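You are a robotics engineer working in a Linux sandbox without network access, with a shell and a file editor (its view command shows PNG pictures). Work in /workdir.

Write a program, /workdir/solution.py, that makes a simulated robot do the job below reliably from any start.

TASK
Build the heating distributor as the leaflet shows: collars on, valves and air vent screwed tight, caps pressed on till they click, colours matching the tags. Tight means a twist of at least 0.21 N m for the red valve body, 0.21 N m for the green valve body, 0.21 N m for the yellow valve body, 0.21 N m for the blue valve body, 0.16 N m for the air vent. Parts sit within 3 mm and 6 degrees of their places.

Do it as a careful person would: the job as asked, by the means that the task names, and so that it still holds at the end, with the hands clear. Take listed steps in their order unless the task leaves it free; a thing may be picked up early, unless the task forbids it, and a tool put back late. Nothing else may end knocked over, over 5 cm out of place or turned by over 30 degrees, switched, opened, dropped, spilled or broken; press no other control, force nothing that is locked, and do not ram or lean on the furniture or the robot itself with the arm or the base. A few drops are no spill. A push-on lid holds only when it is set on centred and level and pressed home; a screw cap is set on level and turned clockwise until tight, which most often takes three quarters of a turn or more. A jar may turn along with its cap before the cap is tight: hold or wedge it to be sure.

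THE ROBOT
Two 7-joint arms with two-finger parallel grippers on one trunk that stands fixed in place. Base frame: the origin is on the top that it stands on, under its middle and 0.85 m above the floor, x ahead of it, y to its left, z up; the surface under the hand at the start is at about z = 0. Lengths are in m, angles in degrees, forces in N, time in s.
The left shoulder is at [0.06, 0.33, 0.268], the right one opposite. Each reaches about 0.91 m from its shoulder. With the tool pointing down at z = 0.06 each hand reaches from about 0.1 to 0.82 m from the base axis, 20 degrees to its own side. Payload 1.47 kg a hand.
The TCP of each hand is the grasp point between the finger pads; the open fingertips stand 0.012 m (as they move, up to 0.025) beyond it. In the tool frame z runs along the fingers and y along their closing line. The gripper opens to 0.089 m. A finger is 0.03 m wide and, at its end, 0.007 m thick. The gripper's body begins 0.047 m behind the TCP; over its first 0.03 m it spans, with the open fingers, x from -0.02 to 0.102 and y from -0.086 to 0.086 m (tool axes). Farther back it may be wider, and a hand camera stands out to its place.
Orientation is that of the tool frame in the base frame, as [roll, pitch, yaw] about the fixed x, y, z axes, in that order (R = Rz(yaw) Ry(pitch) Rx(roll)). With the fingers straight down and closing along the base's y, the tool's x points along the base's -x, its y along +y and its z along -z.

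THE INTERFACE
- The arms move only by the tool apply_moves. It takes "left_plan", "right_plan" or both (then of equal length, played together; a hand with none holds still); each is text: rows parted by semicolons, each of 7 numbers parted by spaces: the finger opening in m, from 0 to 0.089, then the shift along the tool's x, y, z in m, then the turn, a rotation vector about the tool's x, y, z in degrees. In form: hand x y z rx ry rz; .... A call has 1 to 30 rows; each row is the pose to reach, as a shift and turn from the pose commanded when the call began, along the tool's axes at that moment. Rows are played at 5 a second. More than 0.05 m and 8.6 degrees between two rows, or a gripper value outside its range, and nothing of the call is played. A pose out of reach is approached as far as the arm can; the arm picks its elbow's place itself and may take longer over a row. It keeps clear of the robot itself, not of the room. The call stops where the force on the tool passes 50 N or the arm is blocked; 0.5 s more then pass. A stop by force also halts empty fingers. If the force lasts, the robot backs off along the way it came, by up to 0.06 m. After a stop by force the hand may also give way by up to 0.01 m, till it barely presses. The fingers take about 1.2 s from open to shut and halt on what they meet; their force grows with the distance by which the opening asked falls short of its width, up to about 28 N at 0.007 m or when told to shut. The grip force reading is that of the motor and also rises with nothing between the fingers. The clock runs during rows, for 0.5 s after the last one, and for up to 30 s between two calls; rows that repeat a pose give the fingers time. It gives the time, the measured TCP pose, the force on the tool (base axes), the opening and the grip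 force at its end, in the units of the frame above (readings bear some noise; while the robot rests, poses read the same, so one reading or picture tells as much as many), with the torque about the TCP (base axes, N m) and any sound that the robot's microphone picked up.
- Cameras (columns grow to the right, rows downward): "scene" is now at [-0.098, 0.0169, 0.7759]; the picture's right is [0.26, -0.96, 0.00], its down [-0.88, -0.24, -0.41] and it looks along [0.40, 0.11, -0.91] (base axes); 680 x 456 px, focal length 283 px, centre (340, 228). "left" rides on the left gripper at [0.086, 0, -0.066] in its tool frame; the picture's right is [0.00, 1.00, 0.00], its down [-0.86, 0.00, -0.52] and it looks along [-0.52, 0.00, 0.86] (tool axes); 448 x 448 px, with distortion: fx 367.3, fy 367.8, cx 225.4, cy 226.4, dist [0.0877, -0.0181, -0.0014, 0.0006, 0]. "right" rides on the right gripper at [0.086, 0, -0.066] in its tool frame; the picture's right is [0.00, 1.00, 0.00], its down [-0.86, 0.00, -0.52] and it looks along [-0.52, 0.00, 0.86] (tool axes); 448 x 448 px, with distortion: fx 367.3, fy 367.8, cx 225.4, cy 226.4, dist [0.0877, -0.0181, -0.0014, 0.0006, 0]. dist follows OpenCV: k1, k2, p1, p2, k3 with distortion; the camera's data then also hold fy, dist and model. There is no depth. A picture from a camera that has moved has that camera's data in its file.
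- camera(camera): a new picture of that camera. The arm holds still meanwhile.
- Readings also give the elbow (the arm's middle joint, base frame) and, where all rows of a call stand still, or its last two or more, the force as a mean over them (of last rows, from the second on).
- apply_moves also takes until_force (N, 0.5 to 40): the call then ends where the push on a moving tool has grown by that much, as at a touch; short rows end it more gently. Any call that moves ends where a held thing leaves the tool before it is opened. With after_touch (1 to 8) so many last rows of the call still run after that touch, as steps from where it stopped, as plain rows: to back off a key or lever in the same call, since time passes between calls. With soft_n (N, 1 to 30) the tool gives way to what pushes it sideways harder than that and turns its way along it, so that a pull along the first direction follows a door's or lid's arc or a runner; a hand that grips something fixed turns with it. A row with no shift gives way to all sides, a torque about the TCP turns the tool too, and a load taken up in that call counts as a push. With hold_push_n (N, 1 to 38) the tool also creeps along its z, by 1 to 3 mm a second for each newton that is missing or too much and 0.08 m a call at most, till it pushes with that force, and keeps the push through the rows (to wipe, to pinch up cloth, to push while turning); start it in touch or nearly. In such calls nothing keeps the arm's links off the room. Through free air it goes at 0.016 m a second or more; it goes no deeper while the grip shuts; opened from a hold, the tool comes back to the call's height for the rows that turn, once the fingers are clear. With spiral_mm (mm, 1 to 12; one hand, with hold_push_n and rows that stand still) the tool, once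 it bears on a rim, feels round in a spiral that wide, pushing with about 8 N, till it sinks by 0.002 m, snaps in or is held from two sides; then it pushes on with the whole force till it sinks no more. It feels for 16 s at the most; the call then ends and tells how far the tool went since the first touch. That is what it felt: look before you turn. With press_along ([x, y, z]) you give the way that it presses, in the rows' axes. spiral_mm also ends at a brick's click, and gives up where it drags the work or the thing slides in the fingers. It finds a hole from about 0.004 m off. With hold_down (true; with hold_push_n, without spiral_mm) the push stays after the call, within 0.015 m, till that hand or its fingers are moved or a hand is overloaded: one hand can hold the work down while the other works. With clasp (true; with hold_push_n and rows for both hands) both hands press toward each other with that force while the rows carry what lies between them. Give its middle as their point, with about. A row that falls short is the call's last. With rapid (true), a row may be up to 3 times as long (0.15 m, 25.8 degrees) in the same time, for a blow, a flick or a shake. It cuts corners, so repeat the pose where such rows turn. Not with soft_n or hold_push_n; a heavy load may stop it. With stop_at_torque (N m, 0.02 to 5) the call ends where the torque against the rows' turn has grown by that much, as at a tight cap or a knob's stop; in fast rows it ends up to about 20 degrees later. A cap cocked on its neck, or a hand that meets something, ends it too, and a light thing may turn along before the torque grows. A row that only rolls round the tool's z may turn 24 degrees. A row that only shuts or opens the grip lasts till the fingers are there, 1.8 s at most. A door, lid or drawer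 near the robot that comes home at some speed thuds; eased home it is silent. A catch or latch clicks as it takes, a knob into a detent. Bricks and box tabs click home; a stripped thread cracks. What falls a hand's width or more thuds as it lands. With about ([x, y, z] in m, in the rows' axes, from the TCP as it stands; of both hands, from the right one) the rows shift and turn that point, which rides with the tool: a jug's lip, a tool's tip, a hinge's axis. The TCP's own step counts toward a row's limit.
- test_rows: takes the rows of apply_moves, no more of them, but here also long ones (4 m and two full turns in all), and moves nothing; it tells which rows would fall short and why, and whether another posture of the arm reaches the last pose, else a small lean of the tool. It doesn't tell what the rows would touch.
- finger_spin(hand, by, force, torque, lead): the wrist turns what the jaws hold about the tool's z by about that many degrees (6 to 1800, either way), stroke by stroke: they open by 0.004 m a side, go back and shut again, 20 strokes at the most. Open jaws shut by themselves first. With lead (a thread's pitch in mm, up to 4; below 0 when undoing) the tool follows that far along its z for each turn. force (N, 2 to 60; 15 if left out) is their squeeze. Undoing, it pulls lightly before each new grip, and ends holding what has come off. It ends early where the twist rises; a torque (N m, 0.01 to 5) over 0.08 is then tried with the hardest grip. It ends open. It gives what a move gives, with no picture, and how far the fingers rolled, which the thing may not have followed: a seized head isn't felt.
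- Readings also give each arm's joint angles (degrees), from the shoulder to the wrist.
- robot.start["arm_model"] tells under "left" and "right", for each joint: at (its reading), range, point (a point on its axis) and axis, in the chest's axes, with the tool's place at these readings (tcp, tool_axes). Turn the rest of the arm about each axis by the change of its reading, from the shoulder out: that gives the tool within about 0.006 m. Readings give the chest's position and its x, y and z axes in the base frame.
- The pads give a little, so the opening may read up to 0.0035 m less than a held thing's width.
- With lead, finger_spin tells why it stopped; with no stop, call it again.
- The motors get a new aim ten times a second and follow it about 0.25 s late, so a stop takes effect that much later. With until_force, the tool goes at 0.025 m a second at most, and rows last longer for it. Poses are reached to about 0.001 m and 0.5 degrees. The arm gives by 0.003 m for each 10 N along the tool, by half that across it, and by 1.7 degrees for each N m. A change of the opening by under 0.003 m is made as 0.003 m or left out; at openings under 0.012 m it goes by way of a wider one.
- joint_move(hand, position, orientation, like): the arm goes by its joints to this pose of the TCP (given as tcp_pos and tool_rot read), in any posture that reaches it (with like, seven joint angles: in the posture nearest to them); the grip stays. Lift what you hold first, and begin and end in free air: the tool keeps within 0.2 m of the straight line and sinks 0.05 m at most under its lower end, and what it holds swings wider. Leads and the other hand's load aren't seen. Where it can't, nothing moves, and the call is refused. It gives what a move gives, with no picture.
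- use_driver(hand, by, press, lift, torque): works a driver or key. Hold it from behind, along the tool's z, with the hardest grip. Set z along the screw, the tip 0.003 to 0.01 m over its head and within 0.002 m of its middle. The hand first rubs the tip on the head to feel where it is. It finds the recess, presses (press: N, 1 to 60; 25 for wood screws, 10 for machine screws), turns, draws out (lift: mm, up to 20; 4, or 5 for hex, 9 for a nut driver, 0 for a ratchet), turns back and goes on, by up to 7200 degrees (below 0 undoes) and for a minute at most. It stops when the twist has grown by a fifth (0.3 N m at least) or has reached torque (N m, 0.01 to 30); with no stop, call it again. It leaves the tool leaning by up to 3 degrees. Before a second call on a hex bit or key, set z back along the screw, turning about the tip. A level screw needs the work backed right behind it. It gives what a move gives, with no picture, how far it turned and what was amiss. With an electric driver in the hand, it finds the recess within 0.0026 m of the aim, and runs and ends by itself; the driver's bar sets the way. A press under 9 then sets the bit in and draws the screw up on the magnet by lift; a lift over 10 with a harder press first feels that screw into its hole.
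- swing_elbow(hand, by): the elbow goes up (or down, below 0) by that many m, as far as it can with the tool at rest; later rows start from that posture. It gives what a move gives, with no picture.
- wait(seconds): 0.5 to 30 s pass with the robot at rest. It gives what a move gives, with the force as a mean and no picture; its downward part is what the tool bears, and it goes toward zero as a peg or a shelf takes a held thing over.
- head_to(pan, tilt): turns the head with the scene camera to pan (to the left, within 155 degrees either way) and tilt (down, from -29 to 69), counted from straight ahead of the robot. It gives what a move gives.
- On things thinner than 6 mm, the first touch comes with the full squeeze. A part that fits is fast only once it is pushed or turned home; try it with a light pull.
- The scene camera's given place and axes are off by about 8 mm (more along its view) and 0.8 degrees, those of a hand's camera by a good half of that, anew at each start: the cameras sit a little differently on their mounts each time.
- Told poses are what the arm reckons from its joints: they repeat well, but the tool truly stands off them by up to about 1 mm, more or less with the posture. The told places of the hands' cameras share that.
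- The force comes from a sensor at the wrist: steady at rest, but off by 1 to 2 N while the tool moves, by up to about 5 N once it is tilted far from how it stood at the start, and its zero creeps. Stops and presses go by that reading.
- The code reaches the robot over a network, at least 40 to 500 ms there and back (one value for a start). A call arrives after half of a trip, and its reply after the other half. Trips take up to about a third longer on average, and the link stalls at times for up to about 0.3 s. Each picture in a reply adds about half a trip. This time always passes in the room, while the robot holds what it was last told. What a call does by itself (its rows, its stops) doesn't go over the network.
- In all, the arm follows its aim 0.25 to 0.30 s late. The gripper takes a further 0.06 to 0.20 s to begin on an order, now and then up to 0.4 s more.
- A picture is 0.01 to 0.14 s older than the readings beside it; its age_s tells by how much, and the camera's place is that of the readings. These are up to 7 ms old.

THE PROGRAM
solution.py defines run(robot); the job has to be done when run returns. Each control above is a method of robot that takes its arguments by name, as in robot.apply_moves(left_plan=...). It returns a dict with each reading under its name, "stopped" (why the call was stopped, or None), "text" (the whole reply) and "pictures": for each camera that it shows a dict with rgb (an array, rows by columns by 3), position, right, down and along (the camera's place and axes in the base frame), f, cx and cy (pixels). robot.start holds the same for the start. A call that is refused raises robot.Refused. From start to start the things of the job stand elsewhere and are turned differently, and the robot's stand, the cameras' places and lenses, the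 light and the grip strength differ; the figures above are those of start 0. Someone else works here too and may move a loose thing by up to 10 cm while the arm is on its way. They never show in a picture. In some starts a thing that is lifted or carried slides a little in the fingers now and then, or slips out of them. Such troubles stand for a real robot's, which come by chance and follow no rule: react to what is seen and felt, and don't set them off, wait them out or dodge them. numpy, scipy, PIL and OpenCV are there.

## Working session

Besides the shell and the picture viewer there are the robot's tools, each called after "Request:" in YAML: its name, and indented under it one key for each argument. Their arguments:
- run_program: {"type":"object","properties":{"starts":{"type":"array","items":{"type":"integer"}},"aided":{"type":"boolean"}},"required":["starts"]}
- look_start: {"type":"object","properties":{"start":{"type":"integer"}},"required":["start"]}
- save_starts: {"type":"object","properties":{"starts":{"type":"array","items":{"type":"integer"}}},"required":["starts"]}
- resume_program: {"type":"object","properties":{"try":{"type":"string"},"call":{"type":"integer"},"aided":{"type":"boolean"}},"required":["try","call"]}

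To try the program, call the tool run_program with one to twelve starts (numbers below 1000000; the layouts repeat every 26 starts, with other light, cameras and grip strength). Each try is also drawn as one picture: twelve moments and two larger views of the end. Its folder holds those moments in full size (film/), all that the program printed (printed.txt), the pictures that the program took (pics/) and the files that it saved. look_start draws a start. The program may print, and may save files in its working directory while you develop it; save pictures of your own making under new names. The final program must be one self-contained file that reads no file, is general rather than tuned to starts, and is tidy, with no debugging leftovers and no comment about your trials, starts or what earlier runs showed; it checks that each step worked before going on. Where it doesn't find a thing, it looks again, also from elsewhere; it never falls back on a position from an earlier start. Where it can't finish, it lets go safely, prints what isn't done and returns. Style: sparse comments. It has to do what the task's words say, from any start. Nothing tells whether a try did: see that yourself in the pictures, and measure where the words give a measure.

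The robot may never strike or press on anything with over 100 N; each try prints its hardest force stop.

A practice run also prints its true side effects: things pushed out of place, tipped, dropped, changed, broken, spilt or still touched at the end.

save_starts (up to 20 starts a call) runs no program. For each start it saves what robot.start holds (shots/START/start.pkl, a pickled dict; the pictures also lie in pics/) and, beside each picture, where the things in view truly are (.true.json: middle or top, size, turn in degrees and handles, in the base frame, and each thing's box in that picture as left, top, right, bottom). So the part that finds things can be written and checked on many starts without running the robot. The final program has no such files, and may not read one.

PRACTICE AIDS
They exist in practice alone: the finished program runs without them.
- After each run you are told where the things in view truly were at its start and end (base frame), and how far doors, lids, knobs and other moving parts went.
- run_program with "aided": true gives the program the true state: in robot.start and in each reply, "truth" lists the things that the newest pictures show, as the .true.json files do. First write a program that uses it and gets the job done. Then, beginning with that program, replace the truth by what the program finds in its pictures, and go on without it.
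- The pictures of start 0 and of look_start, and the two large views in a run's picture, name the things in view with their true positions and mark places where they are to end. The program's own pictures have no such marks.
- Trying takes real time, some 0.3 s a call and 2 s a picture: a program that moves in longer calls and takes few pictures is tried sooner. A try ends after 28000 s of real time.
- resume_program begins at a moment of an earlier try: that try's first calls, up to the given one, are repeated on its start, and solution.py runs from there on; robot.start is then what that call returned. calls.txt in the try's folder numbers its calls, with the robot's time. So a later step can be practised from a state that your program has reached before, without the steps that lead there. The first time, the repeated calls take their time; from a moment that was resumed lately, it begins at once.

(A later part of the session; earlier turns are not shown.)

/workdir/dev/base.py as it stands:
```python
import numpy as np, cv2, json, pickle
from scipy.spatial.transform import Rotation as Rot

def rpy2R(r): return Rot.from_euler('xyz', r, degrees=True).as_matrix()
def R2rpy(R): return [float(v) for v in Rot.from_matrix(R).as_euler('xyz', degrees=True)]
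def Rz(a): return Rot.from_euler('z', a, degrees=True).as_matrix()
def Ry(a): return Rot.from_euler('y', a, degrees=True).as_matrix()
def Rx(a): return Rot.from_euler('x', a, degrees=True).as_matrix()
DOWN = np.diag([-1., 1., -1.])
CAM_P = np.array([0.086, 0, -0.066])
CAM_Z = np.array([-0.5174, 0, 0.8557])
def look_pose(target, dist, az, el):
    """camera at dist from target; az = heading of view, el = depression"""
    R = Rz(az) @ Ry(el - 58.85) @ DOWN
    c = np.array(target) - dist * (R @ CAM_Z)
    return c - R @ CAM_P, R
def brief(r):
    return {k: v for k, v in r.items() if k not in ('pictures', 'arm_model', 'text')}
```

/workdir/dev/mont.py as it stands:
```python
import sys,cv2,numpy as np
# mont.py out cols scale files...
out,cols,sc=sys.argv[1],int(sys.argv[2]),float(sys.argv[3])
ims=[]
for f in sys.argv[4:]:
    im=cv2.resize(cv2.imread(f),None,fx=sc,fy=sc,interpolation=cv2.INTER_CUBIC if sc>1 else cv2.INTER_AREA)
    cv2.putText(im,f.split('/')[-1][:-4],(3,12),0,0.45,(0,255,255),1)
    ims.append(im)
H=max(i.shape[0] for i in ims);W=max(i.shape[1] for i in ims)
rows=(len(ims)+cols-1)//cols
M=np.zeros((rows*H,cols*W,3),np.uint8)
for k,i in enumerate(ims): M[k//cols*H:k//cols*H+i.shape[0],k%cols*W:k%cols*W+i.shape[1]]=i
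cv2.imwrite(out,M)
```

View /tmp/a.png

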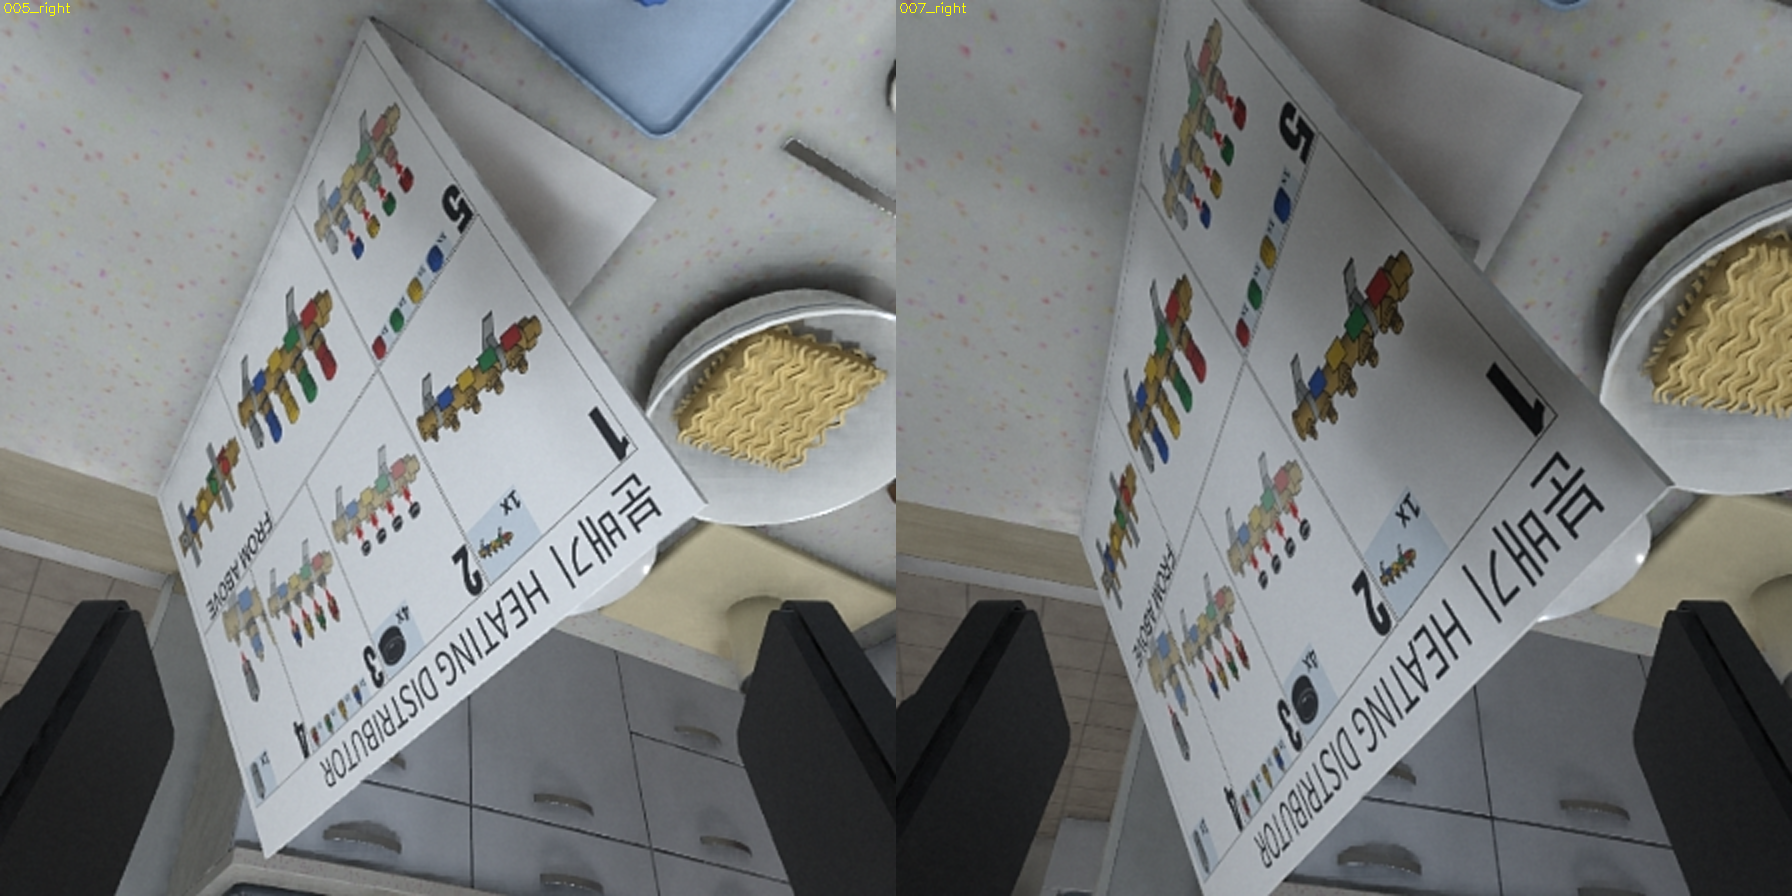

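View /tmp/b.png

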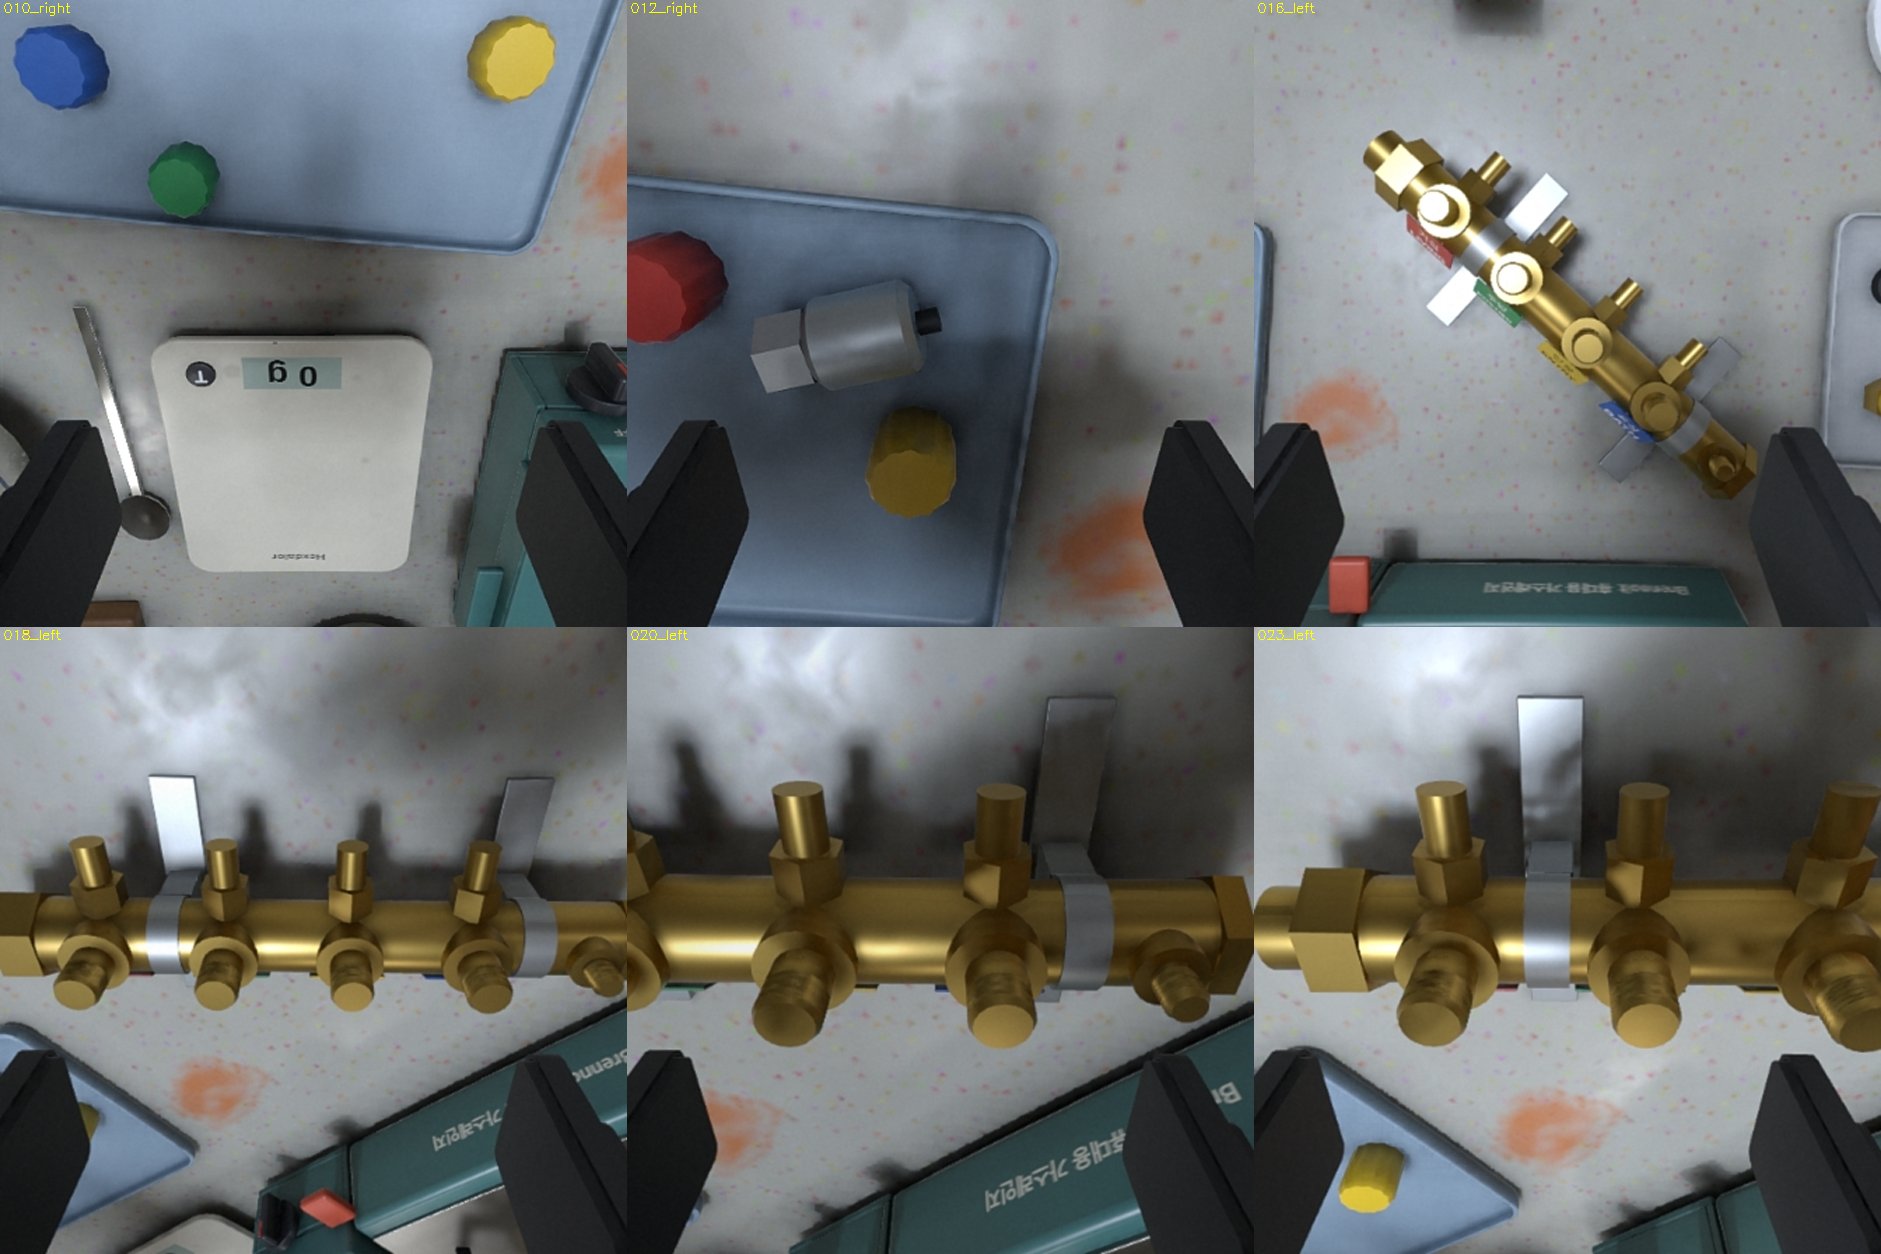

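View /tmp/c.png

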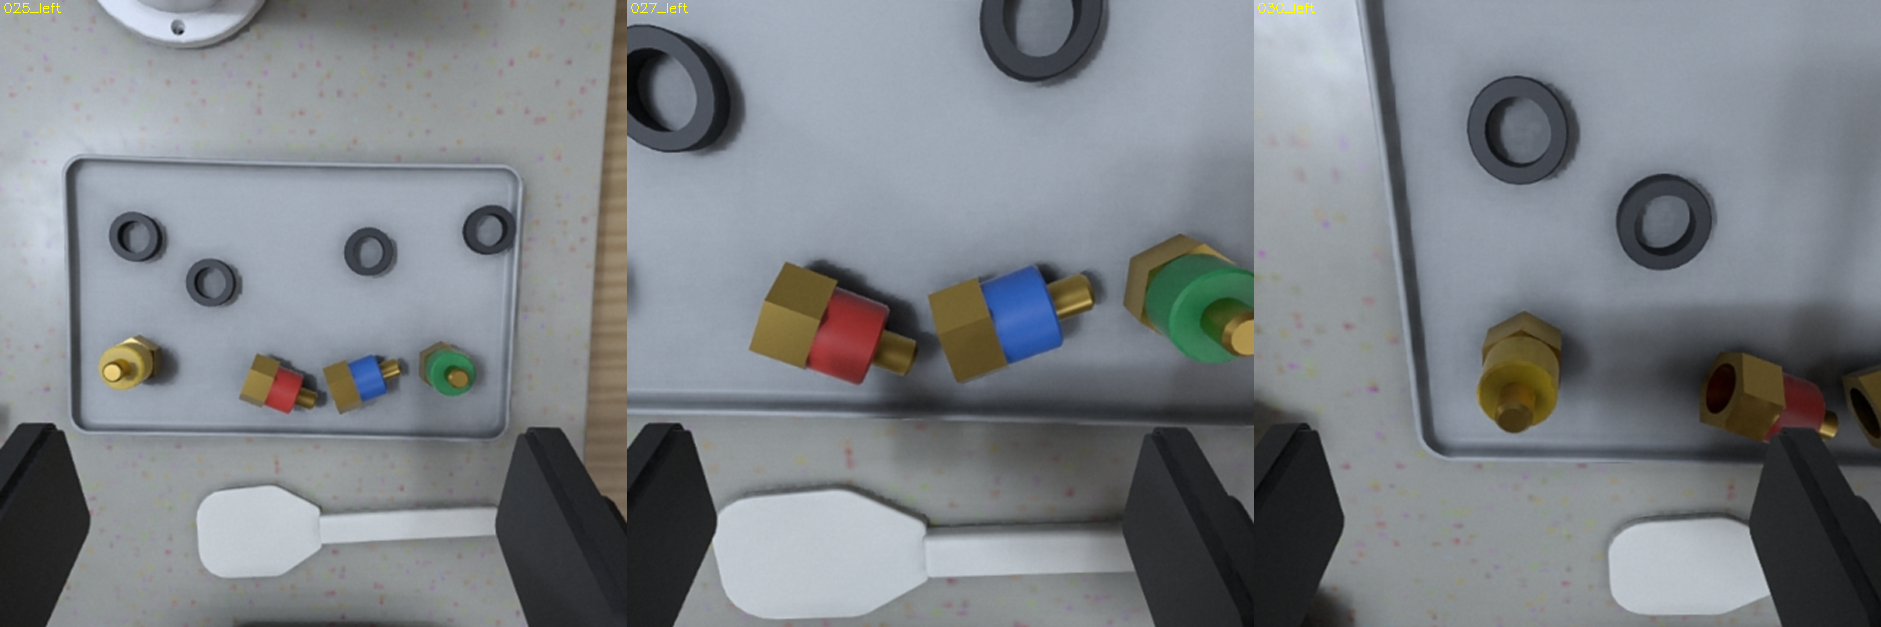

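View /tmp/d.png

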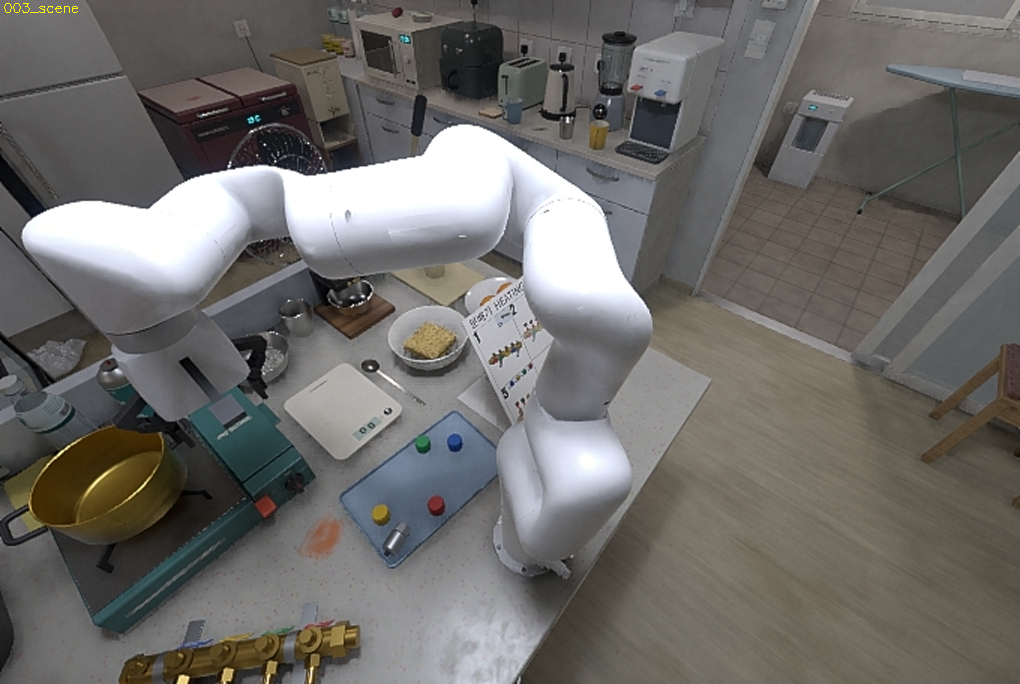

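```bash
cd /workdir; python3 -c "
import cv2,numpy as np,json
im=cv2.imread('runs/004_start1/pics/005_right.png')
src=np.float32([[706,510],[268,858],[158,495],[369,17]])/2
dst=np.float32([[0,0],[1260,0],[1260,890],[0,890]])
cv2.imwrite('/tmp/a.png',cv2.warpPerspective(im,cv2.getPerspectiveTransform(src,dst),(1260,890),flags=cv2.INTER_CUBIC))
"
```

```text
(no output)
```

View /tmp/a.png

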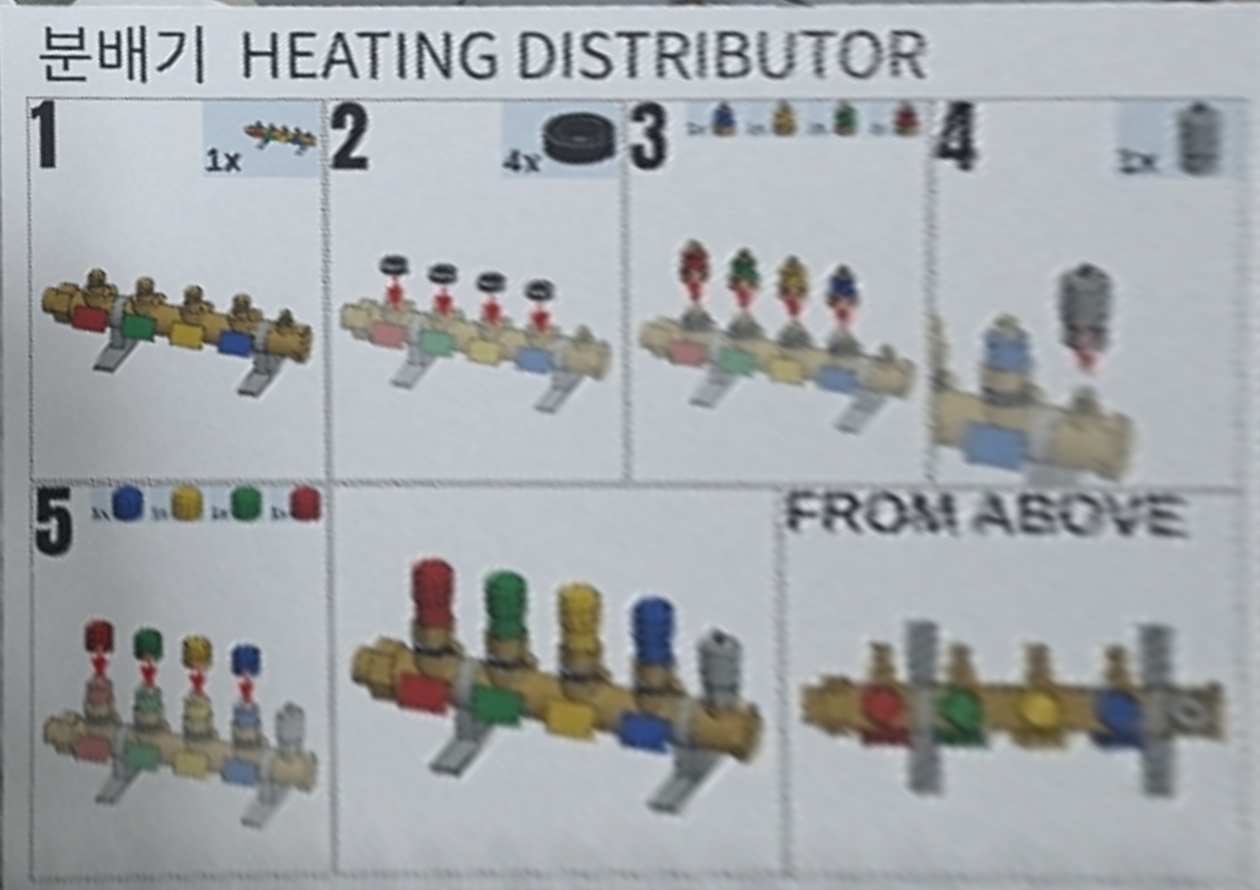

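View /workdir/runs/004_start1/film.png

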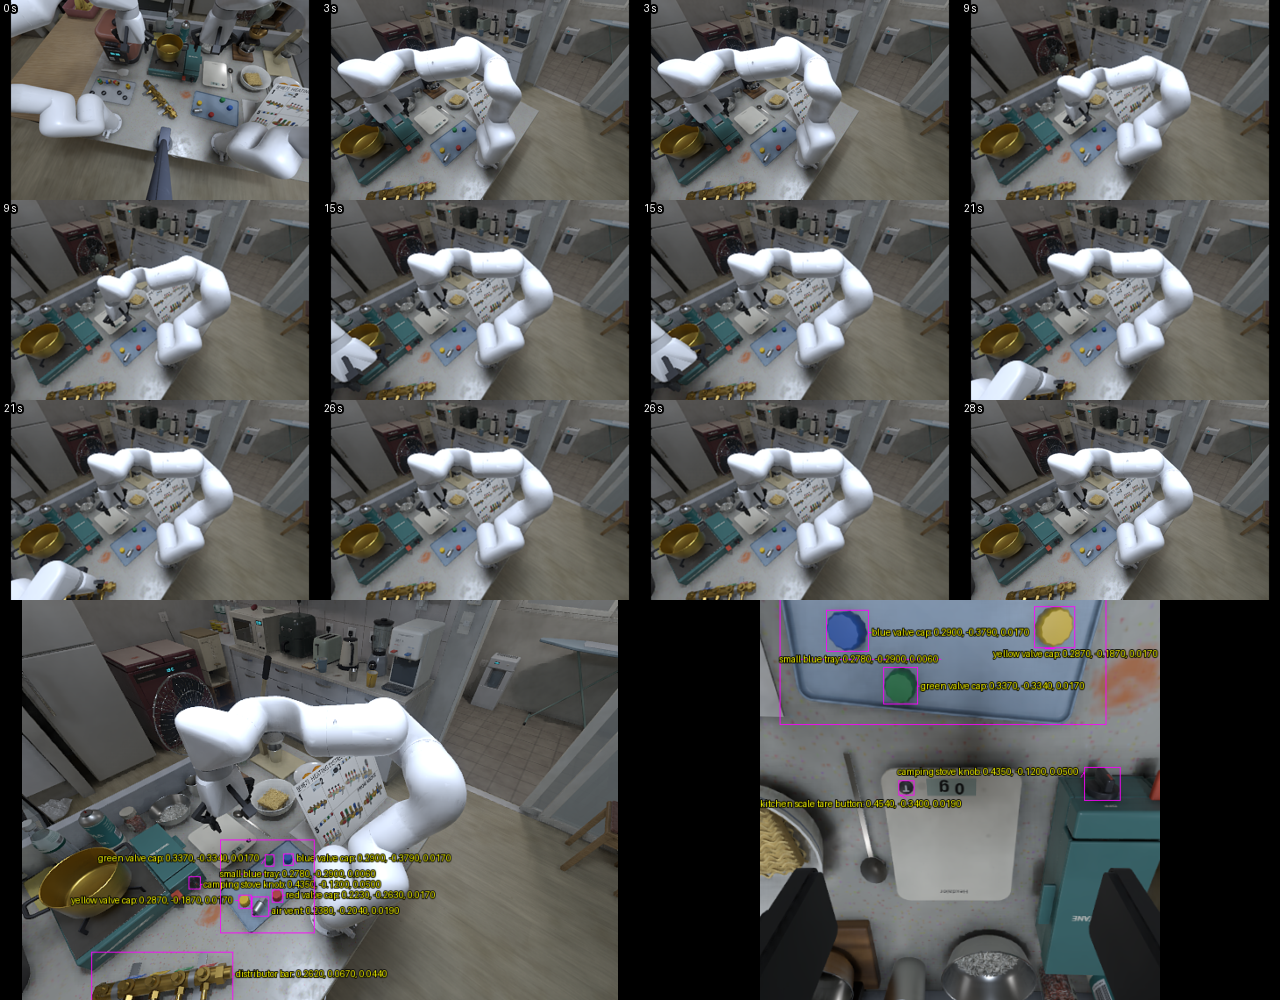

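```bash
cd /workdir; cat >> dev/base.py <<'E'

def skew(v): return np.array([[0,-v[2],v[1]],[v[2],0,-v[0]],[-v[1],v[0],0.]])
def rotv(v): return Rot.from_rotvec(v).as_matrix()
class Kin:
    def __init__(s, m, chest):
        s.q0=np.array(m['at']); s.lim=np.array(m['range']); s.pt=np.array(m['point'])+chest
        s.ax=np.array(m['axis']); s.ax/=np.linalg.norm(s.ax,axis=1)[:,None]
        s.p0=np.array(m['tcp'])+chest; s.R0=Rot.from_matrix(np.array(m['tool_axes']).T).as_matrix()
        s.K=[skew(a) for a in s.ax]; s.K2=[k@k for k in s.K]
    def fk(s,q):
        R=np.eye(3); t=np.zeros(3); P=[];A=[]
        for i,a in enumerate(np.radians(q-s.q0)):
            P.append(R@s.pt[i]+t); A.append(R@s.ax[i])
            R=R@(np.eye(3)+np.sin(a)*s.K[i]+(1-np.cos(a))*s.K2[i]); t=P[-1]-R@s.pt[i]
        return R@s.p0+t, R@s.R0, np.array(P), np.array(A)
    def ik(s,p,R,q,n=60):
        q=np.array(q,float)
        for _ in range(n):
            p1,R1,P,A=s.fk(q)
            e=np.r_[p-p1,0.3*Rot.from_matrix(R@R1.T).as_rotvec()]
            if np.linalg.norm(e)<3e-4: return q
            J=np.vstack([np.cross(A,p1-P).T,0.3*A.T])
            d=np.degrees(J.T@np.linalg.solve(J@J.T+1e-4*np.eye(6),e))
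            q=np.clip(q+d*min(1,20/np.abs(d).max()),s.lim[:,0]+3,s.lim[:,1]-3)
        return None

class Rig:
    def __init__(s,robot):
        s.robot=robot; s.r=robot.start; s.n=0; s.pics=[]
    def pose(s,h): return np.array(s.r[h+'_tcp_pos']), rpy2R(s.r[h+'_tool_rot'])
    def say(s,h,tag):
        r=s.r
        extra=[l for l in r['text'].split('\n') if not l.startswith(('left_','right_','chest','head','clock'))]
        print(tag,'t',r['clock'],r[h+'_tcp_pos'],r[h+'_tool_rot'],'F',r[h+'_contact_force'],'T',r[h+'_ft_torque'],'o',r[h+'_opening'],r[h+'_grasp_force'],'q',r[h+'_joint angles'],r['stopped'],extra)
    def jm(s,h,p,R,like=None,tag='jm'):
        kw={} if like is None else dict(like=[float(v) for v in like])
        try:
            s.r=s.robot.joint_move(hand=h,position=[float(v) for v in p],orientation=R2rpy(R),**kw); s.say(h,tag); return True
        except s.robot.Refused as e:
            print('REF',e); return False
    def shot(s,c,tag=''):
        r=s.robot.camera(camera=c); p=dict(r['pictures'][c]); p['tag']=tag; p['cam']=c; p['truth']=r.get('truth'); p['r']=brief(s.r)
        print('shot',len(s.pics),c,tag); s.pics.append(p); return p
    def line(s,h,p=None,R=None,o=None,step=0.03,astep=6,hold=0,tag='line',**kw):
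        p0,R0=s.pose(h)
        p=p0 if p is None else np.array(p,float); R=R0 if R is None else R
        if o is not None: setattr(s,'o'+h,o)
        o=getattr(s,'o'+h,0.089)
        d=R0.T@(p-p0); w=Rot.from_matrix(R0.T@R).as_rotvec(degrees=True)
        n=int(max(1,np.ceil(np.linalg.norm(d)/step),np.ceil(np.linalg.norm(w)/astep)))
        if n+hold>30:
            f=0.5; s.line(h,p0+f*(p-p0),R0@Rot.from_rotvec(w*f,degrees=True).as_matrix(),o,step,astep,0,tag,**kw)
            return s.line(h,p,R,o,step,astep,hold,tag,**kw)
        rows=[np.r_[o,d*min(1,k/n),w*min(1,k/n)] for k in range(1,n+hold+1)]
        s.r=s.robot.apply_moves(**{h+'_plan':';'.join(' '.join('%.5f'%v for v in r) for r in rows)},**kw); s.say(h,tag); return s.r
    def save(s): pickle.dump(s.pics,open('pics.pkl','wb'))
E
cat dev/base.py > solution.py; cat >> solution.py <<'E'
def run(robot):
    g=Rig(robot)
    g.jm('right',[0.35,-0.3,0.35],DOWN)
    c=np.array([0.262,0.067,0.05]); u=Rz(48)@[1,0,0]
    for tgt,d,az,el in [(c,0.33,0,85),(c,0.3,-42,60),(c,0.3,-90,70),(c,0.3,-132,75),(c,0.3,48,75),(c,0.3,100,80),(c,0.3,138,75),(c,0.26,138,100),
                        (c+0.06*u,0.2,138,80),(c-0.06*u,0.2,138,80),(c-0.06*u,0.2,138,60),(c+0.08*u,0.2,138,60),(c,0.3,138,55),(c+0.08*u,0.2,48,70),(c-0.08*u,0.2,-42,90),(c+0.08*u,0.2,-42,90),
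                        (c+0.08*u+[0,0,0.03],0.22,-42,35),(c+0.0*u+[0,0,0.03],0.25,-60,25),(c,0.3,-42,60)]:
        if g.jm('left',*look_pose(tgt,d,az,el)): g.shot('left','bar')
    c=np.array([0.29,0.41,0.02])
    for tgt,d,az,el in [(c,0.33,0,85),(c,0.33,60,70),(c,0.33,-60,70),([0.33,0.42,0.02],0.17,0,70),([0.33,0.42,0.02],0.17,0,90),([0.33,0.42,0.02],0.17,60,70),([0.33,0.42,0.02],0.17,-60,70),([0.32,0.3,0.02],0.18,-90,45),([0.26,0.33,0.01],0.18,-90,70),(c,0.4,0,60),([0.45,0.4,0.1],0.4,-45,60),([0.45,0.2,0.1],0.4,30,60)]:
        if g.jm('left',*look_pose(tgt,d,az,el)): g.shot('left','tray')
    g.jm('right',[0.3,-0.15,0.25],DOWN)
    for o in (0.089,0.03,0.0):
        g.line('right',o=o,hold=8); g.shot('right','fingers')
        for tgt,d,az,el in [([0.3,-0.15,0.29],0.25,-90,20),([0.3,-0.15,0.29],0.25,-135,20)]:
            if g.jm('left',*look_pose(tgt,d,az,el)): g.shot('left','grip%.3f'%o)
    g.line('right',R=Rz(-90)@DOWN,o=0.03)
    if g.jm('left',*look_pose([0.3,-0.15,0.29],0.25,-90,20)): g.shot('left','grip')
    g.line('right',o=0.089,hold=8); g.shot('left','grip')
    g.jm('left',[0.3,0.3,0.35],DOWN)
    c=np.array([0.28,-0.29,0.02])
    for tgt,d,az,el in [(c,0.33,0,85),(c,0.33,60,70),(c,0.35,-60,70),([0.238,-0.204,0.02],0.17,0,70),([0.238,-0.204,0.02],0.17,0,90),([0.238,-0.204,0.02],0.18,90,55),([0.238,-0.204,0.02],0.17,-90,70),([0.28,-0.58,0.12],0.42,-60,50),([0.28,-0.58,0.12],0.45,-90,60),([0.28,-0.58,0.12],0.45,-30,60)]:
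        if g.jm('right',*look_pose(tgt,d,az,el)): g.shot('right','tray')
    g.save()
E
```

```text
(no output)
```

Request:
run_program:
  starts: [1]
  aided: true

```text
start 1: the program ran to its end; ended at 181 s after 108 calls; force stops 0; side effects: none; picture: runs/005_start1/film.png
truly, at the start (base frame, m): distributor bar middle [0.262, 0.067, 0.044], turned 48.0 degrees; seal collar middle [0.235, 0.526, 0.009], turned -73.0 degrees; seal collar middle [0.248, 0.449, 0.009], turned -77.0 degrees; seal collar middle [0.269, 0.347, 0.009], turned 73.0 degrees; seal collar middle [0.24, 0.299, 0.009], turned -91.0 degrees; red valve body middle [0.338, 0.393, 0.018], turned 68.0 degrees; red valve cap middle [0.223, -0.263, 0.017], turned 109.0 degrees; green valve body middle [0.323, 0.499, 0.028], turned -91.0 degrees; green valve cap middle [0.337, -0.334, 0.017], turned -151.0 degrees; yellow valve body middle [0.32, 0.298, 0.028], turned -91.0 degrees; yellow valve cap middle [0.287, -0.187, 0.017], turned 87.0 degrees; blue valve body middle [0.33, 0.447, 0.018], turned 111.0 degrees; blue valve cap middle [0.29, -0.379, 0.017], turned -99.0 degrees; air vent middle [0.231, -0.175, 0.019], turned -4.0 degrees; canister lever middle [0.429, -0.063, 0.062], turned to 0.0 degrees (shut 0.0, open 45.0); camping stove knob middle [0.435, -0.12, 0.05], turned to 0.0 degrees (shut 0.0, open 150.0)
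truly, at the end (base frame, m): distributor bar middle [0.262, 0.067, 0.044], turned 48.0 degrees; red valve cap middle [0.223, -0.263, 0.017], turned 109.0 degrees; green valve cap middle [0.337, -0.334, 0.017], turned -151.0 degrees; yellow valve cap middle [0.287, -0.187, 0.017], turned 87.0 degrees; blue valve cap middle [0.29, -0.379, 0.017], turned -99.0 degrees; air vent middle [0.231, -0.175, 0.019], turned -4.0 degrees; lid lock handle middle [0.647, 0.415, 0.248], turned to 0.0 degrees (shut 0.0, open 90.0); rice cooker lid middle [0.656, 0.415, 0.211], turned to -0.0 degrees (shut 0.0, open 92.0); leaflet middle [0.277, -0.678, 0.133], turned -90.0 degrees; noodle pot middle [0.58, 0.065, 0.151], turned -90.0 degrees
truly, parts that move: canister lever turns from 0 (shut) to 45 (open) degrees: 0 at the start, 0 to 0 on the way, 0 at the end; camping stove knob turns from 0 (shut) to 150 (open) degrees: 0 at the start, 0 to 0 on the way, 0 at the end; kitchen scale tare button slides from 0 (shut) to 2 (open) mm: -0 at the start, -0 to -0 on the way, -0 at the end; rice cooker cook button slides from 0 (shut) to 3 (open) mm: -0 at the start, -0 to -0 on the way, -0 at the end; rice cooker cancel button slides from 0 (shut) to 3 (open) mm: -0 at the start, -0 to -0 on the way, -0 at the end; lid lock handle turns from 0 (shut) to 90 (open) degrees: 0 at the start, 0 to 0 on the way, 0 at the end; rice cooker lid turns from 0 (shut) to 92 (open) degrees: -0 at the start, -0 to -0 on the way, -0 at the end
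3002, -0.1503, 0.2501] [179.9, -0.1, 90.1] F [0.2, 0.0, -0.1] T [0.01, 0.03, -0.01] o 0.0887 0.0 q [33.2, -35.1, 3.0, 144.5, 1.8, 70.4, -55.1] None ["right joints allow a turn about the tool's z of: [280.0, -200.0]", 'stops so far: 1']
shot 41 left grip
jm t 139.4 [0.3001, 0.2998, 0.3499] [-179.8, 0.1, -179.9] F [-0.3, 0.0, -0.1] T [-0.01, -0.04, 0.02] o 0.0887 0.0 q [-62.1, -64.7, 32.4, 131.4, 30.7, 106.9, 143.0] None ['stops so far: 1']
jm t 142.3 [0.2996, -0.2905, 0.2517] [179.8, -26.0, 180.0] F [0.0, 0.3, -0.4] T [0.0, 0.01, 0.02] o 0.0887 0.1 q [55.9, -32.1, -41.3, 133.8, -10.2, 96.1, -155.1] None ['stops so far: 1']
shot 42 right tray
jm t 145.0 [0.2594, -0.3258, 0.249] [180.0, -10.9, -120.1] F [0.1, 0.2, -0.3] T [0.0, 0.01, -0.01] o 0.0887 0.0 q [101.9, -93.5, -39.6, 145.0, -42.7, 129.8, -160.3] None ['stops so far: 1']
shot 43 right tray
jm t 147.6 [0.2561, -0.2481, 0.2681] [-180.0, -11.2, 120.2] F [0.0, 0.0, 0.0] T [0.0, -0.01, 0.0] o 0.0887 0.0 q [35.5, -56.0, -16.9, 151.2, -2.8, 84.5, -93.9] None ['stops so far: 1']
shot 44 right tray
jm t 149.8 [0.2513, -0.2039, 0.0986] [179.9, -11.3, 180.0] F [0.2, -0.2, 0.0] T [0.05, 0.01, -0.01] o 0.0887 0.0 q [63.3, -35.4, -38.3, 165.1, -18.3, 55.4, -135.8] None ['stops so far: 1']
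shot 45 right tray
jm t 151.7 [0.2776, -0.2044, 0.0892] [179.9, -30.9, -179.8] F [0.1, 0.3, -0.3] T [0.02, 0.0, 0.02] o 0.0887 0.1 q [78.8, -7.8, -58.0, 146.9, 5.3, 66.1, -160.7] None ['stops so far: 1']
shot 46 right tray
jm t 158.2 [0.238, -0.2171, 0.1073] [-179.9, 3.6, -90.0] F [0.2, 0.1, -0.2] T [0.0, 0.02, 0.0] o 0.0887 0.0 q [13.2, -53.1, 21.7, 176.7, 25.1, 55.2, 102.3] None ['stops so far: 1']
shot 47 right tray
jm t 163.1 [0.238, -0.218, 0.0989] [-179.9, -11.1, 90.2] F [-0.1, 0.1, -0.3] T [0.01, -0.02, 0.0] o 0.0887 0.0 q [-16.6, -13.6, 26.3, 155.3, -152.1, -38.6, 76.7] None ['stops so far: 1']
shot 48 right tray
jm t 166.3 [0.193, -0.4285, 0.3903] [179.9, 9.0, 119.9] F [0.5, 0.0, -0.1] T [0.02, 0.07, -0.02] o 0.0887 0.1 q [-93.8, -44.7, 21.5, 122.0, -162.3, -91.7, -15.0] None ['stops so far: 1']
shot 49 right tray
jm t 174.1 [0.2804, -0.4401, 0.4418] [179.8, -1.3, 90.1] F [0.2, -0.2, -0.3] T [0.04, 0.03, -0.01] o 0.0887 0.1 q [-12.6, -39.1, -8.0, 114.2, -3.9, 104.8, -109.9] None ['stops so far: 1']
shot 50 right tray
jm t 180.1 [0.1582, -0.5102, 0.4426] [179.9, -1.0, 149.7] F [0.4, -0.2, -0.3] T [0.03, 0.06, -0.01] o 0.0887 0.0 q [-96.0, -48.3, 15.0, 116.7, 11.1, 110.9, 128.2] None ['stops so far: 1']
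shot 51 right tray
```

```bash
cd /workdir; ls runs/005_start1; grep -n -E "REF|stops so far: 1" runs/005_start1/printed.txt | head -5 | cut -c1-400; grep REF runs/005_start1/printed.txt; python3 -c "
import pickle,cv2,numpy as np
P=pickle.load(open('runs/005_start1/pics.pkl','rb'))
seen={}
for i,p in enumerate(P):
    cv2.imwrite('/tmp/p%02d.png'%i,p['rgb'][...,::-1])
    for t in p['truth'] or []:
        seen[t['name']]=t
for t in seen.values(): print({k:v for k,v in t.items() if k in ('name','centre','size','yaw')})
print([(i,p['tag']) for i,p in enumerate(P)])
"; python3 dev/mont.py /tmp/a.png 5 0.8 /tmp/p0?.png /tmp/p1[0-8].png;  python3 dev/mont.py /tmp/b.png 4 1 /tmp/p3[1-9].png /tmp/p4[01].png
```

```text
calls.txt
film
film.png
pics
pics.pkl
printed.txt
solution.py
48:jm t 77.0 [0.3685, 0.4212, 0.0943] [-179.4, -27.9, -180.0] F [0.8, -1.1, 0.1] T [0.12, 0.1, -0.07] o 0.0887 0.1 q [123.6, -57.0, -113.1, 106.6, 135.5, -85.0, 31.2] stopped (left hand): the arm was blocked; the commanded pose is now the measured one ['the left wrist leant on something, up to 16 N', 'stops so far: 1', 'stopped (left hand): the arm was blocked; the commanded pose is now the measur
50:jm t 79.4 [0.3369, 0.4314, 0.0984] [179.8, -11.1, -119.9] F [0.1, -0.3, 0.7] T [0.06, 0.0, 0.0] o 0.0887 0.0 q [92.0, -46.5, -95.4, 128.7, 137.0, -62.0, 83.5] None ['stops so far: 1']
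52:jm t 82.8 [0.3366, 0.4079, 0.0984] [-179.9, -11.3, 119.8] F [0.5, -0.4, 0.1] T [0.05, 0.07, 0.01] o 0.0887 0.0 q [108.5, -31.0, -99.2, 135.9, 132.2, -58.4, -17.2] None ['stops so far: 1']
54:jm t 84.7 [0.3201, 0.3277, 0.1043] [179.8, 13.8, 89.7] F [-0.5, -0.2, 0.9] T [0.05, -0.08, 0.02] o 0.0887 0.1 q [90.9, -49.0, -79.1, 143.1, 135.3, -53.8, -46.0] None ['stops so far: 1']
56:jm t 86.7 [0.2594, 0.3196, 0.0977] [179.8, -11.2, 90.0] F [0.2, -0.3, -0.1] T [0.04, 0.03, 0.0] o 0.0887 0.1 q [96.3, -22.3, -64.8, 154.7, 139.9, -49.7, -25.2] None ['stops so far: 1']
{'name': 'distributor bar', 'centre': [0.262, 0.067, 0.044], 'size': [0.31, 0.13, 0.088], 'yaw': 48.0}
{'name': 'seal collar', 'centre': [0.24, 0.299, 0.009], 'size': [0.031, 0.031, 0.01], 'yaw': -91.0}
{'name': 'red valve body', 'centre': [0.338, 0.393, 0.018], 'size': [0.028, 0.032, 0.047], 'yaw': 68.0}
{'name': 'red valve cap', 'centre': [0.223, -0.263, 0.017], 'size': [0.03, 0.03, 0.025], 'yaw': 109.0}
{'name': 'green valve body', 'centre': [0.323, 0.499, 0.028], 'size': [0.028, 0.032, 0.047], 'yaw': -91.0}
{'name': 'green valve cap', 'centre': [0.337, -0.334, 0.017], 'size': [0.03, 0.03, 0.025], 'yaw': -151.0}
{'name': 'yellow valve body', 'centre': [0.32, 0.298, 0.028], 'size': [0.028, 0.032, 0.047], 'yaw': -91.0}
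{'name': 'yellow valve cap', 'centre': [0.287, -0.187, 0.017], 'size': [0.03, 0.03, 0.025], 'yaw': 87.0}
{'name': 'blue valve body', 'centre': [0.33, 0.447, 0.018], 'size': [0.028, 0.032, 0.047], 'yaw': 111.0}
{'name': 'blue valve cap', 'centre': [0.29, -0.379, 0.017], 'size': [0.03, 0.03, 0.025], 'yaw': -99.0}
{'name': 'air vent', 'centre': [0.231, -0.175, 0.019], 'size': [0.03, 0.03, 0.056], 'yaw': -4.0}
{'name': 'canister lever', 'centre': [0.429, -0.063, 0.062]}
{'name': 'noodle pot', 'centre': [0.58, 0.065, 0.151], 'size': [0.252, 0.162, 0.085], 'yaw': -90.0}
{'name': 'kitchen scale tare button', 'centre': [0.454, -0.34, 0.019]}
{'name': 'camping stove knob', 'centre': [0.435, -0.12, 0.05]}
{'name': 'small grey tray', 'centre': [0.282, 0.399, 0.006], 'size': [0.29, 0.18, 0.012], 'yaw': -91.0}
{'name': 'rice cooker cook button', 'centre': [0.49, 0.379, 0.075]}
{'name': 'rice cooker cancel button', 'centre': [0.49, 0.451, 0.075]}
{'name': 'rice paddle', 'centre': [0.435, 0.437, 0.005], 'size': [0.205, 0.064, 0.009], 'yaw': -86.0}
{'name': 'lid lock handle', 'centre': [0.647, 0.415, 0.248]}
{'name': 'small blue tray', 'centre': [0.278, -0.29, 0.006], 'size': [0.29, 0.18, 0.012], 'yaw': -96.0}
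[(0, 'bar'), (1, 'bar'), (2, 'bar'), (3, 'bar'), (4, 'bar'), (5, 'bar'), (6, 'bar'), (7, 'bar'), (8, 'bar'), (9, 'bar'), (10, 'bar'), (11, 'bar'), (12, 'bar'), (13, 'bar'), (14, 'bar'), (15, 'bar'), (16, 'bar'), (17, 'bar'), (18, 'bar'), (19, 'tray'), (20, 'tray'), (21, 'tray'), (22, 'tray'), (23, 'tray'), (24, 'tray'), (25, 'tray'), (26, 'tray'), (27, 'tray'), (28, 'tray'), (29, 'tray'), (30, 'tray'), (31, 'fingers'), (32, 'grip0.089'), (33, 'grip0.089'), (34, 'fingers'), (35, 'grip0.030'), (36, 'grip0.030'), (37, 'fingers'), (38, 'grip0.000'), (39, 'grip0.000'), (40, 'grip'), (41, 'grip'), (42, 'tray'), (43, 'tray'), (44, 'tray'), (45, 'tray'), (46, 'tray'), (47, 'tray'), (48, 'tray'), (49, 'tray'), (50, 'tray'), (51, 'tray')]
```

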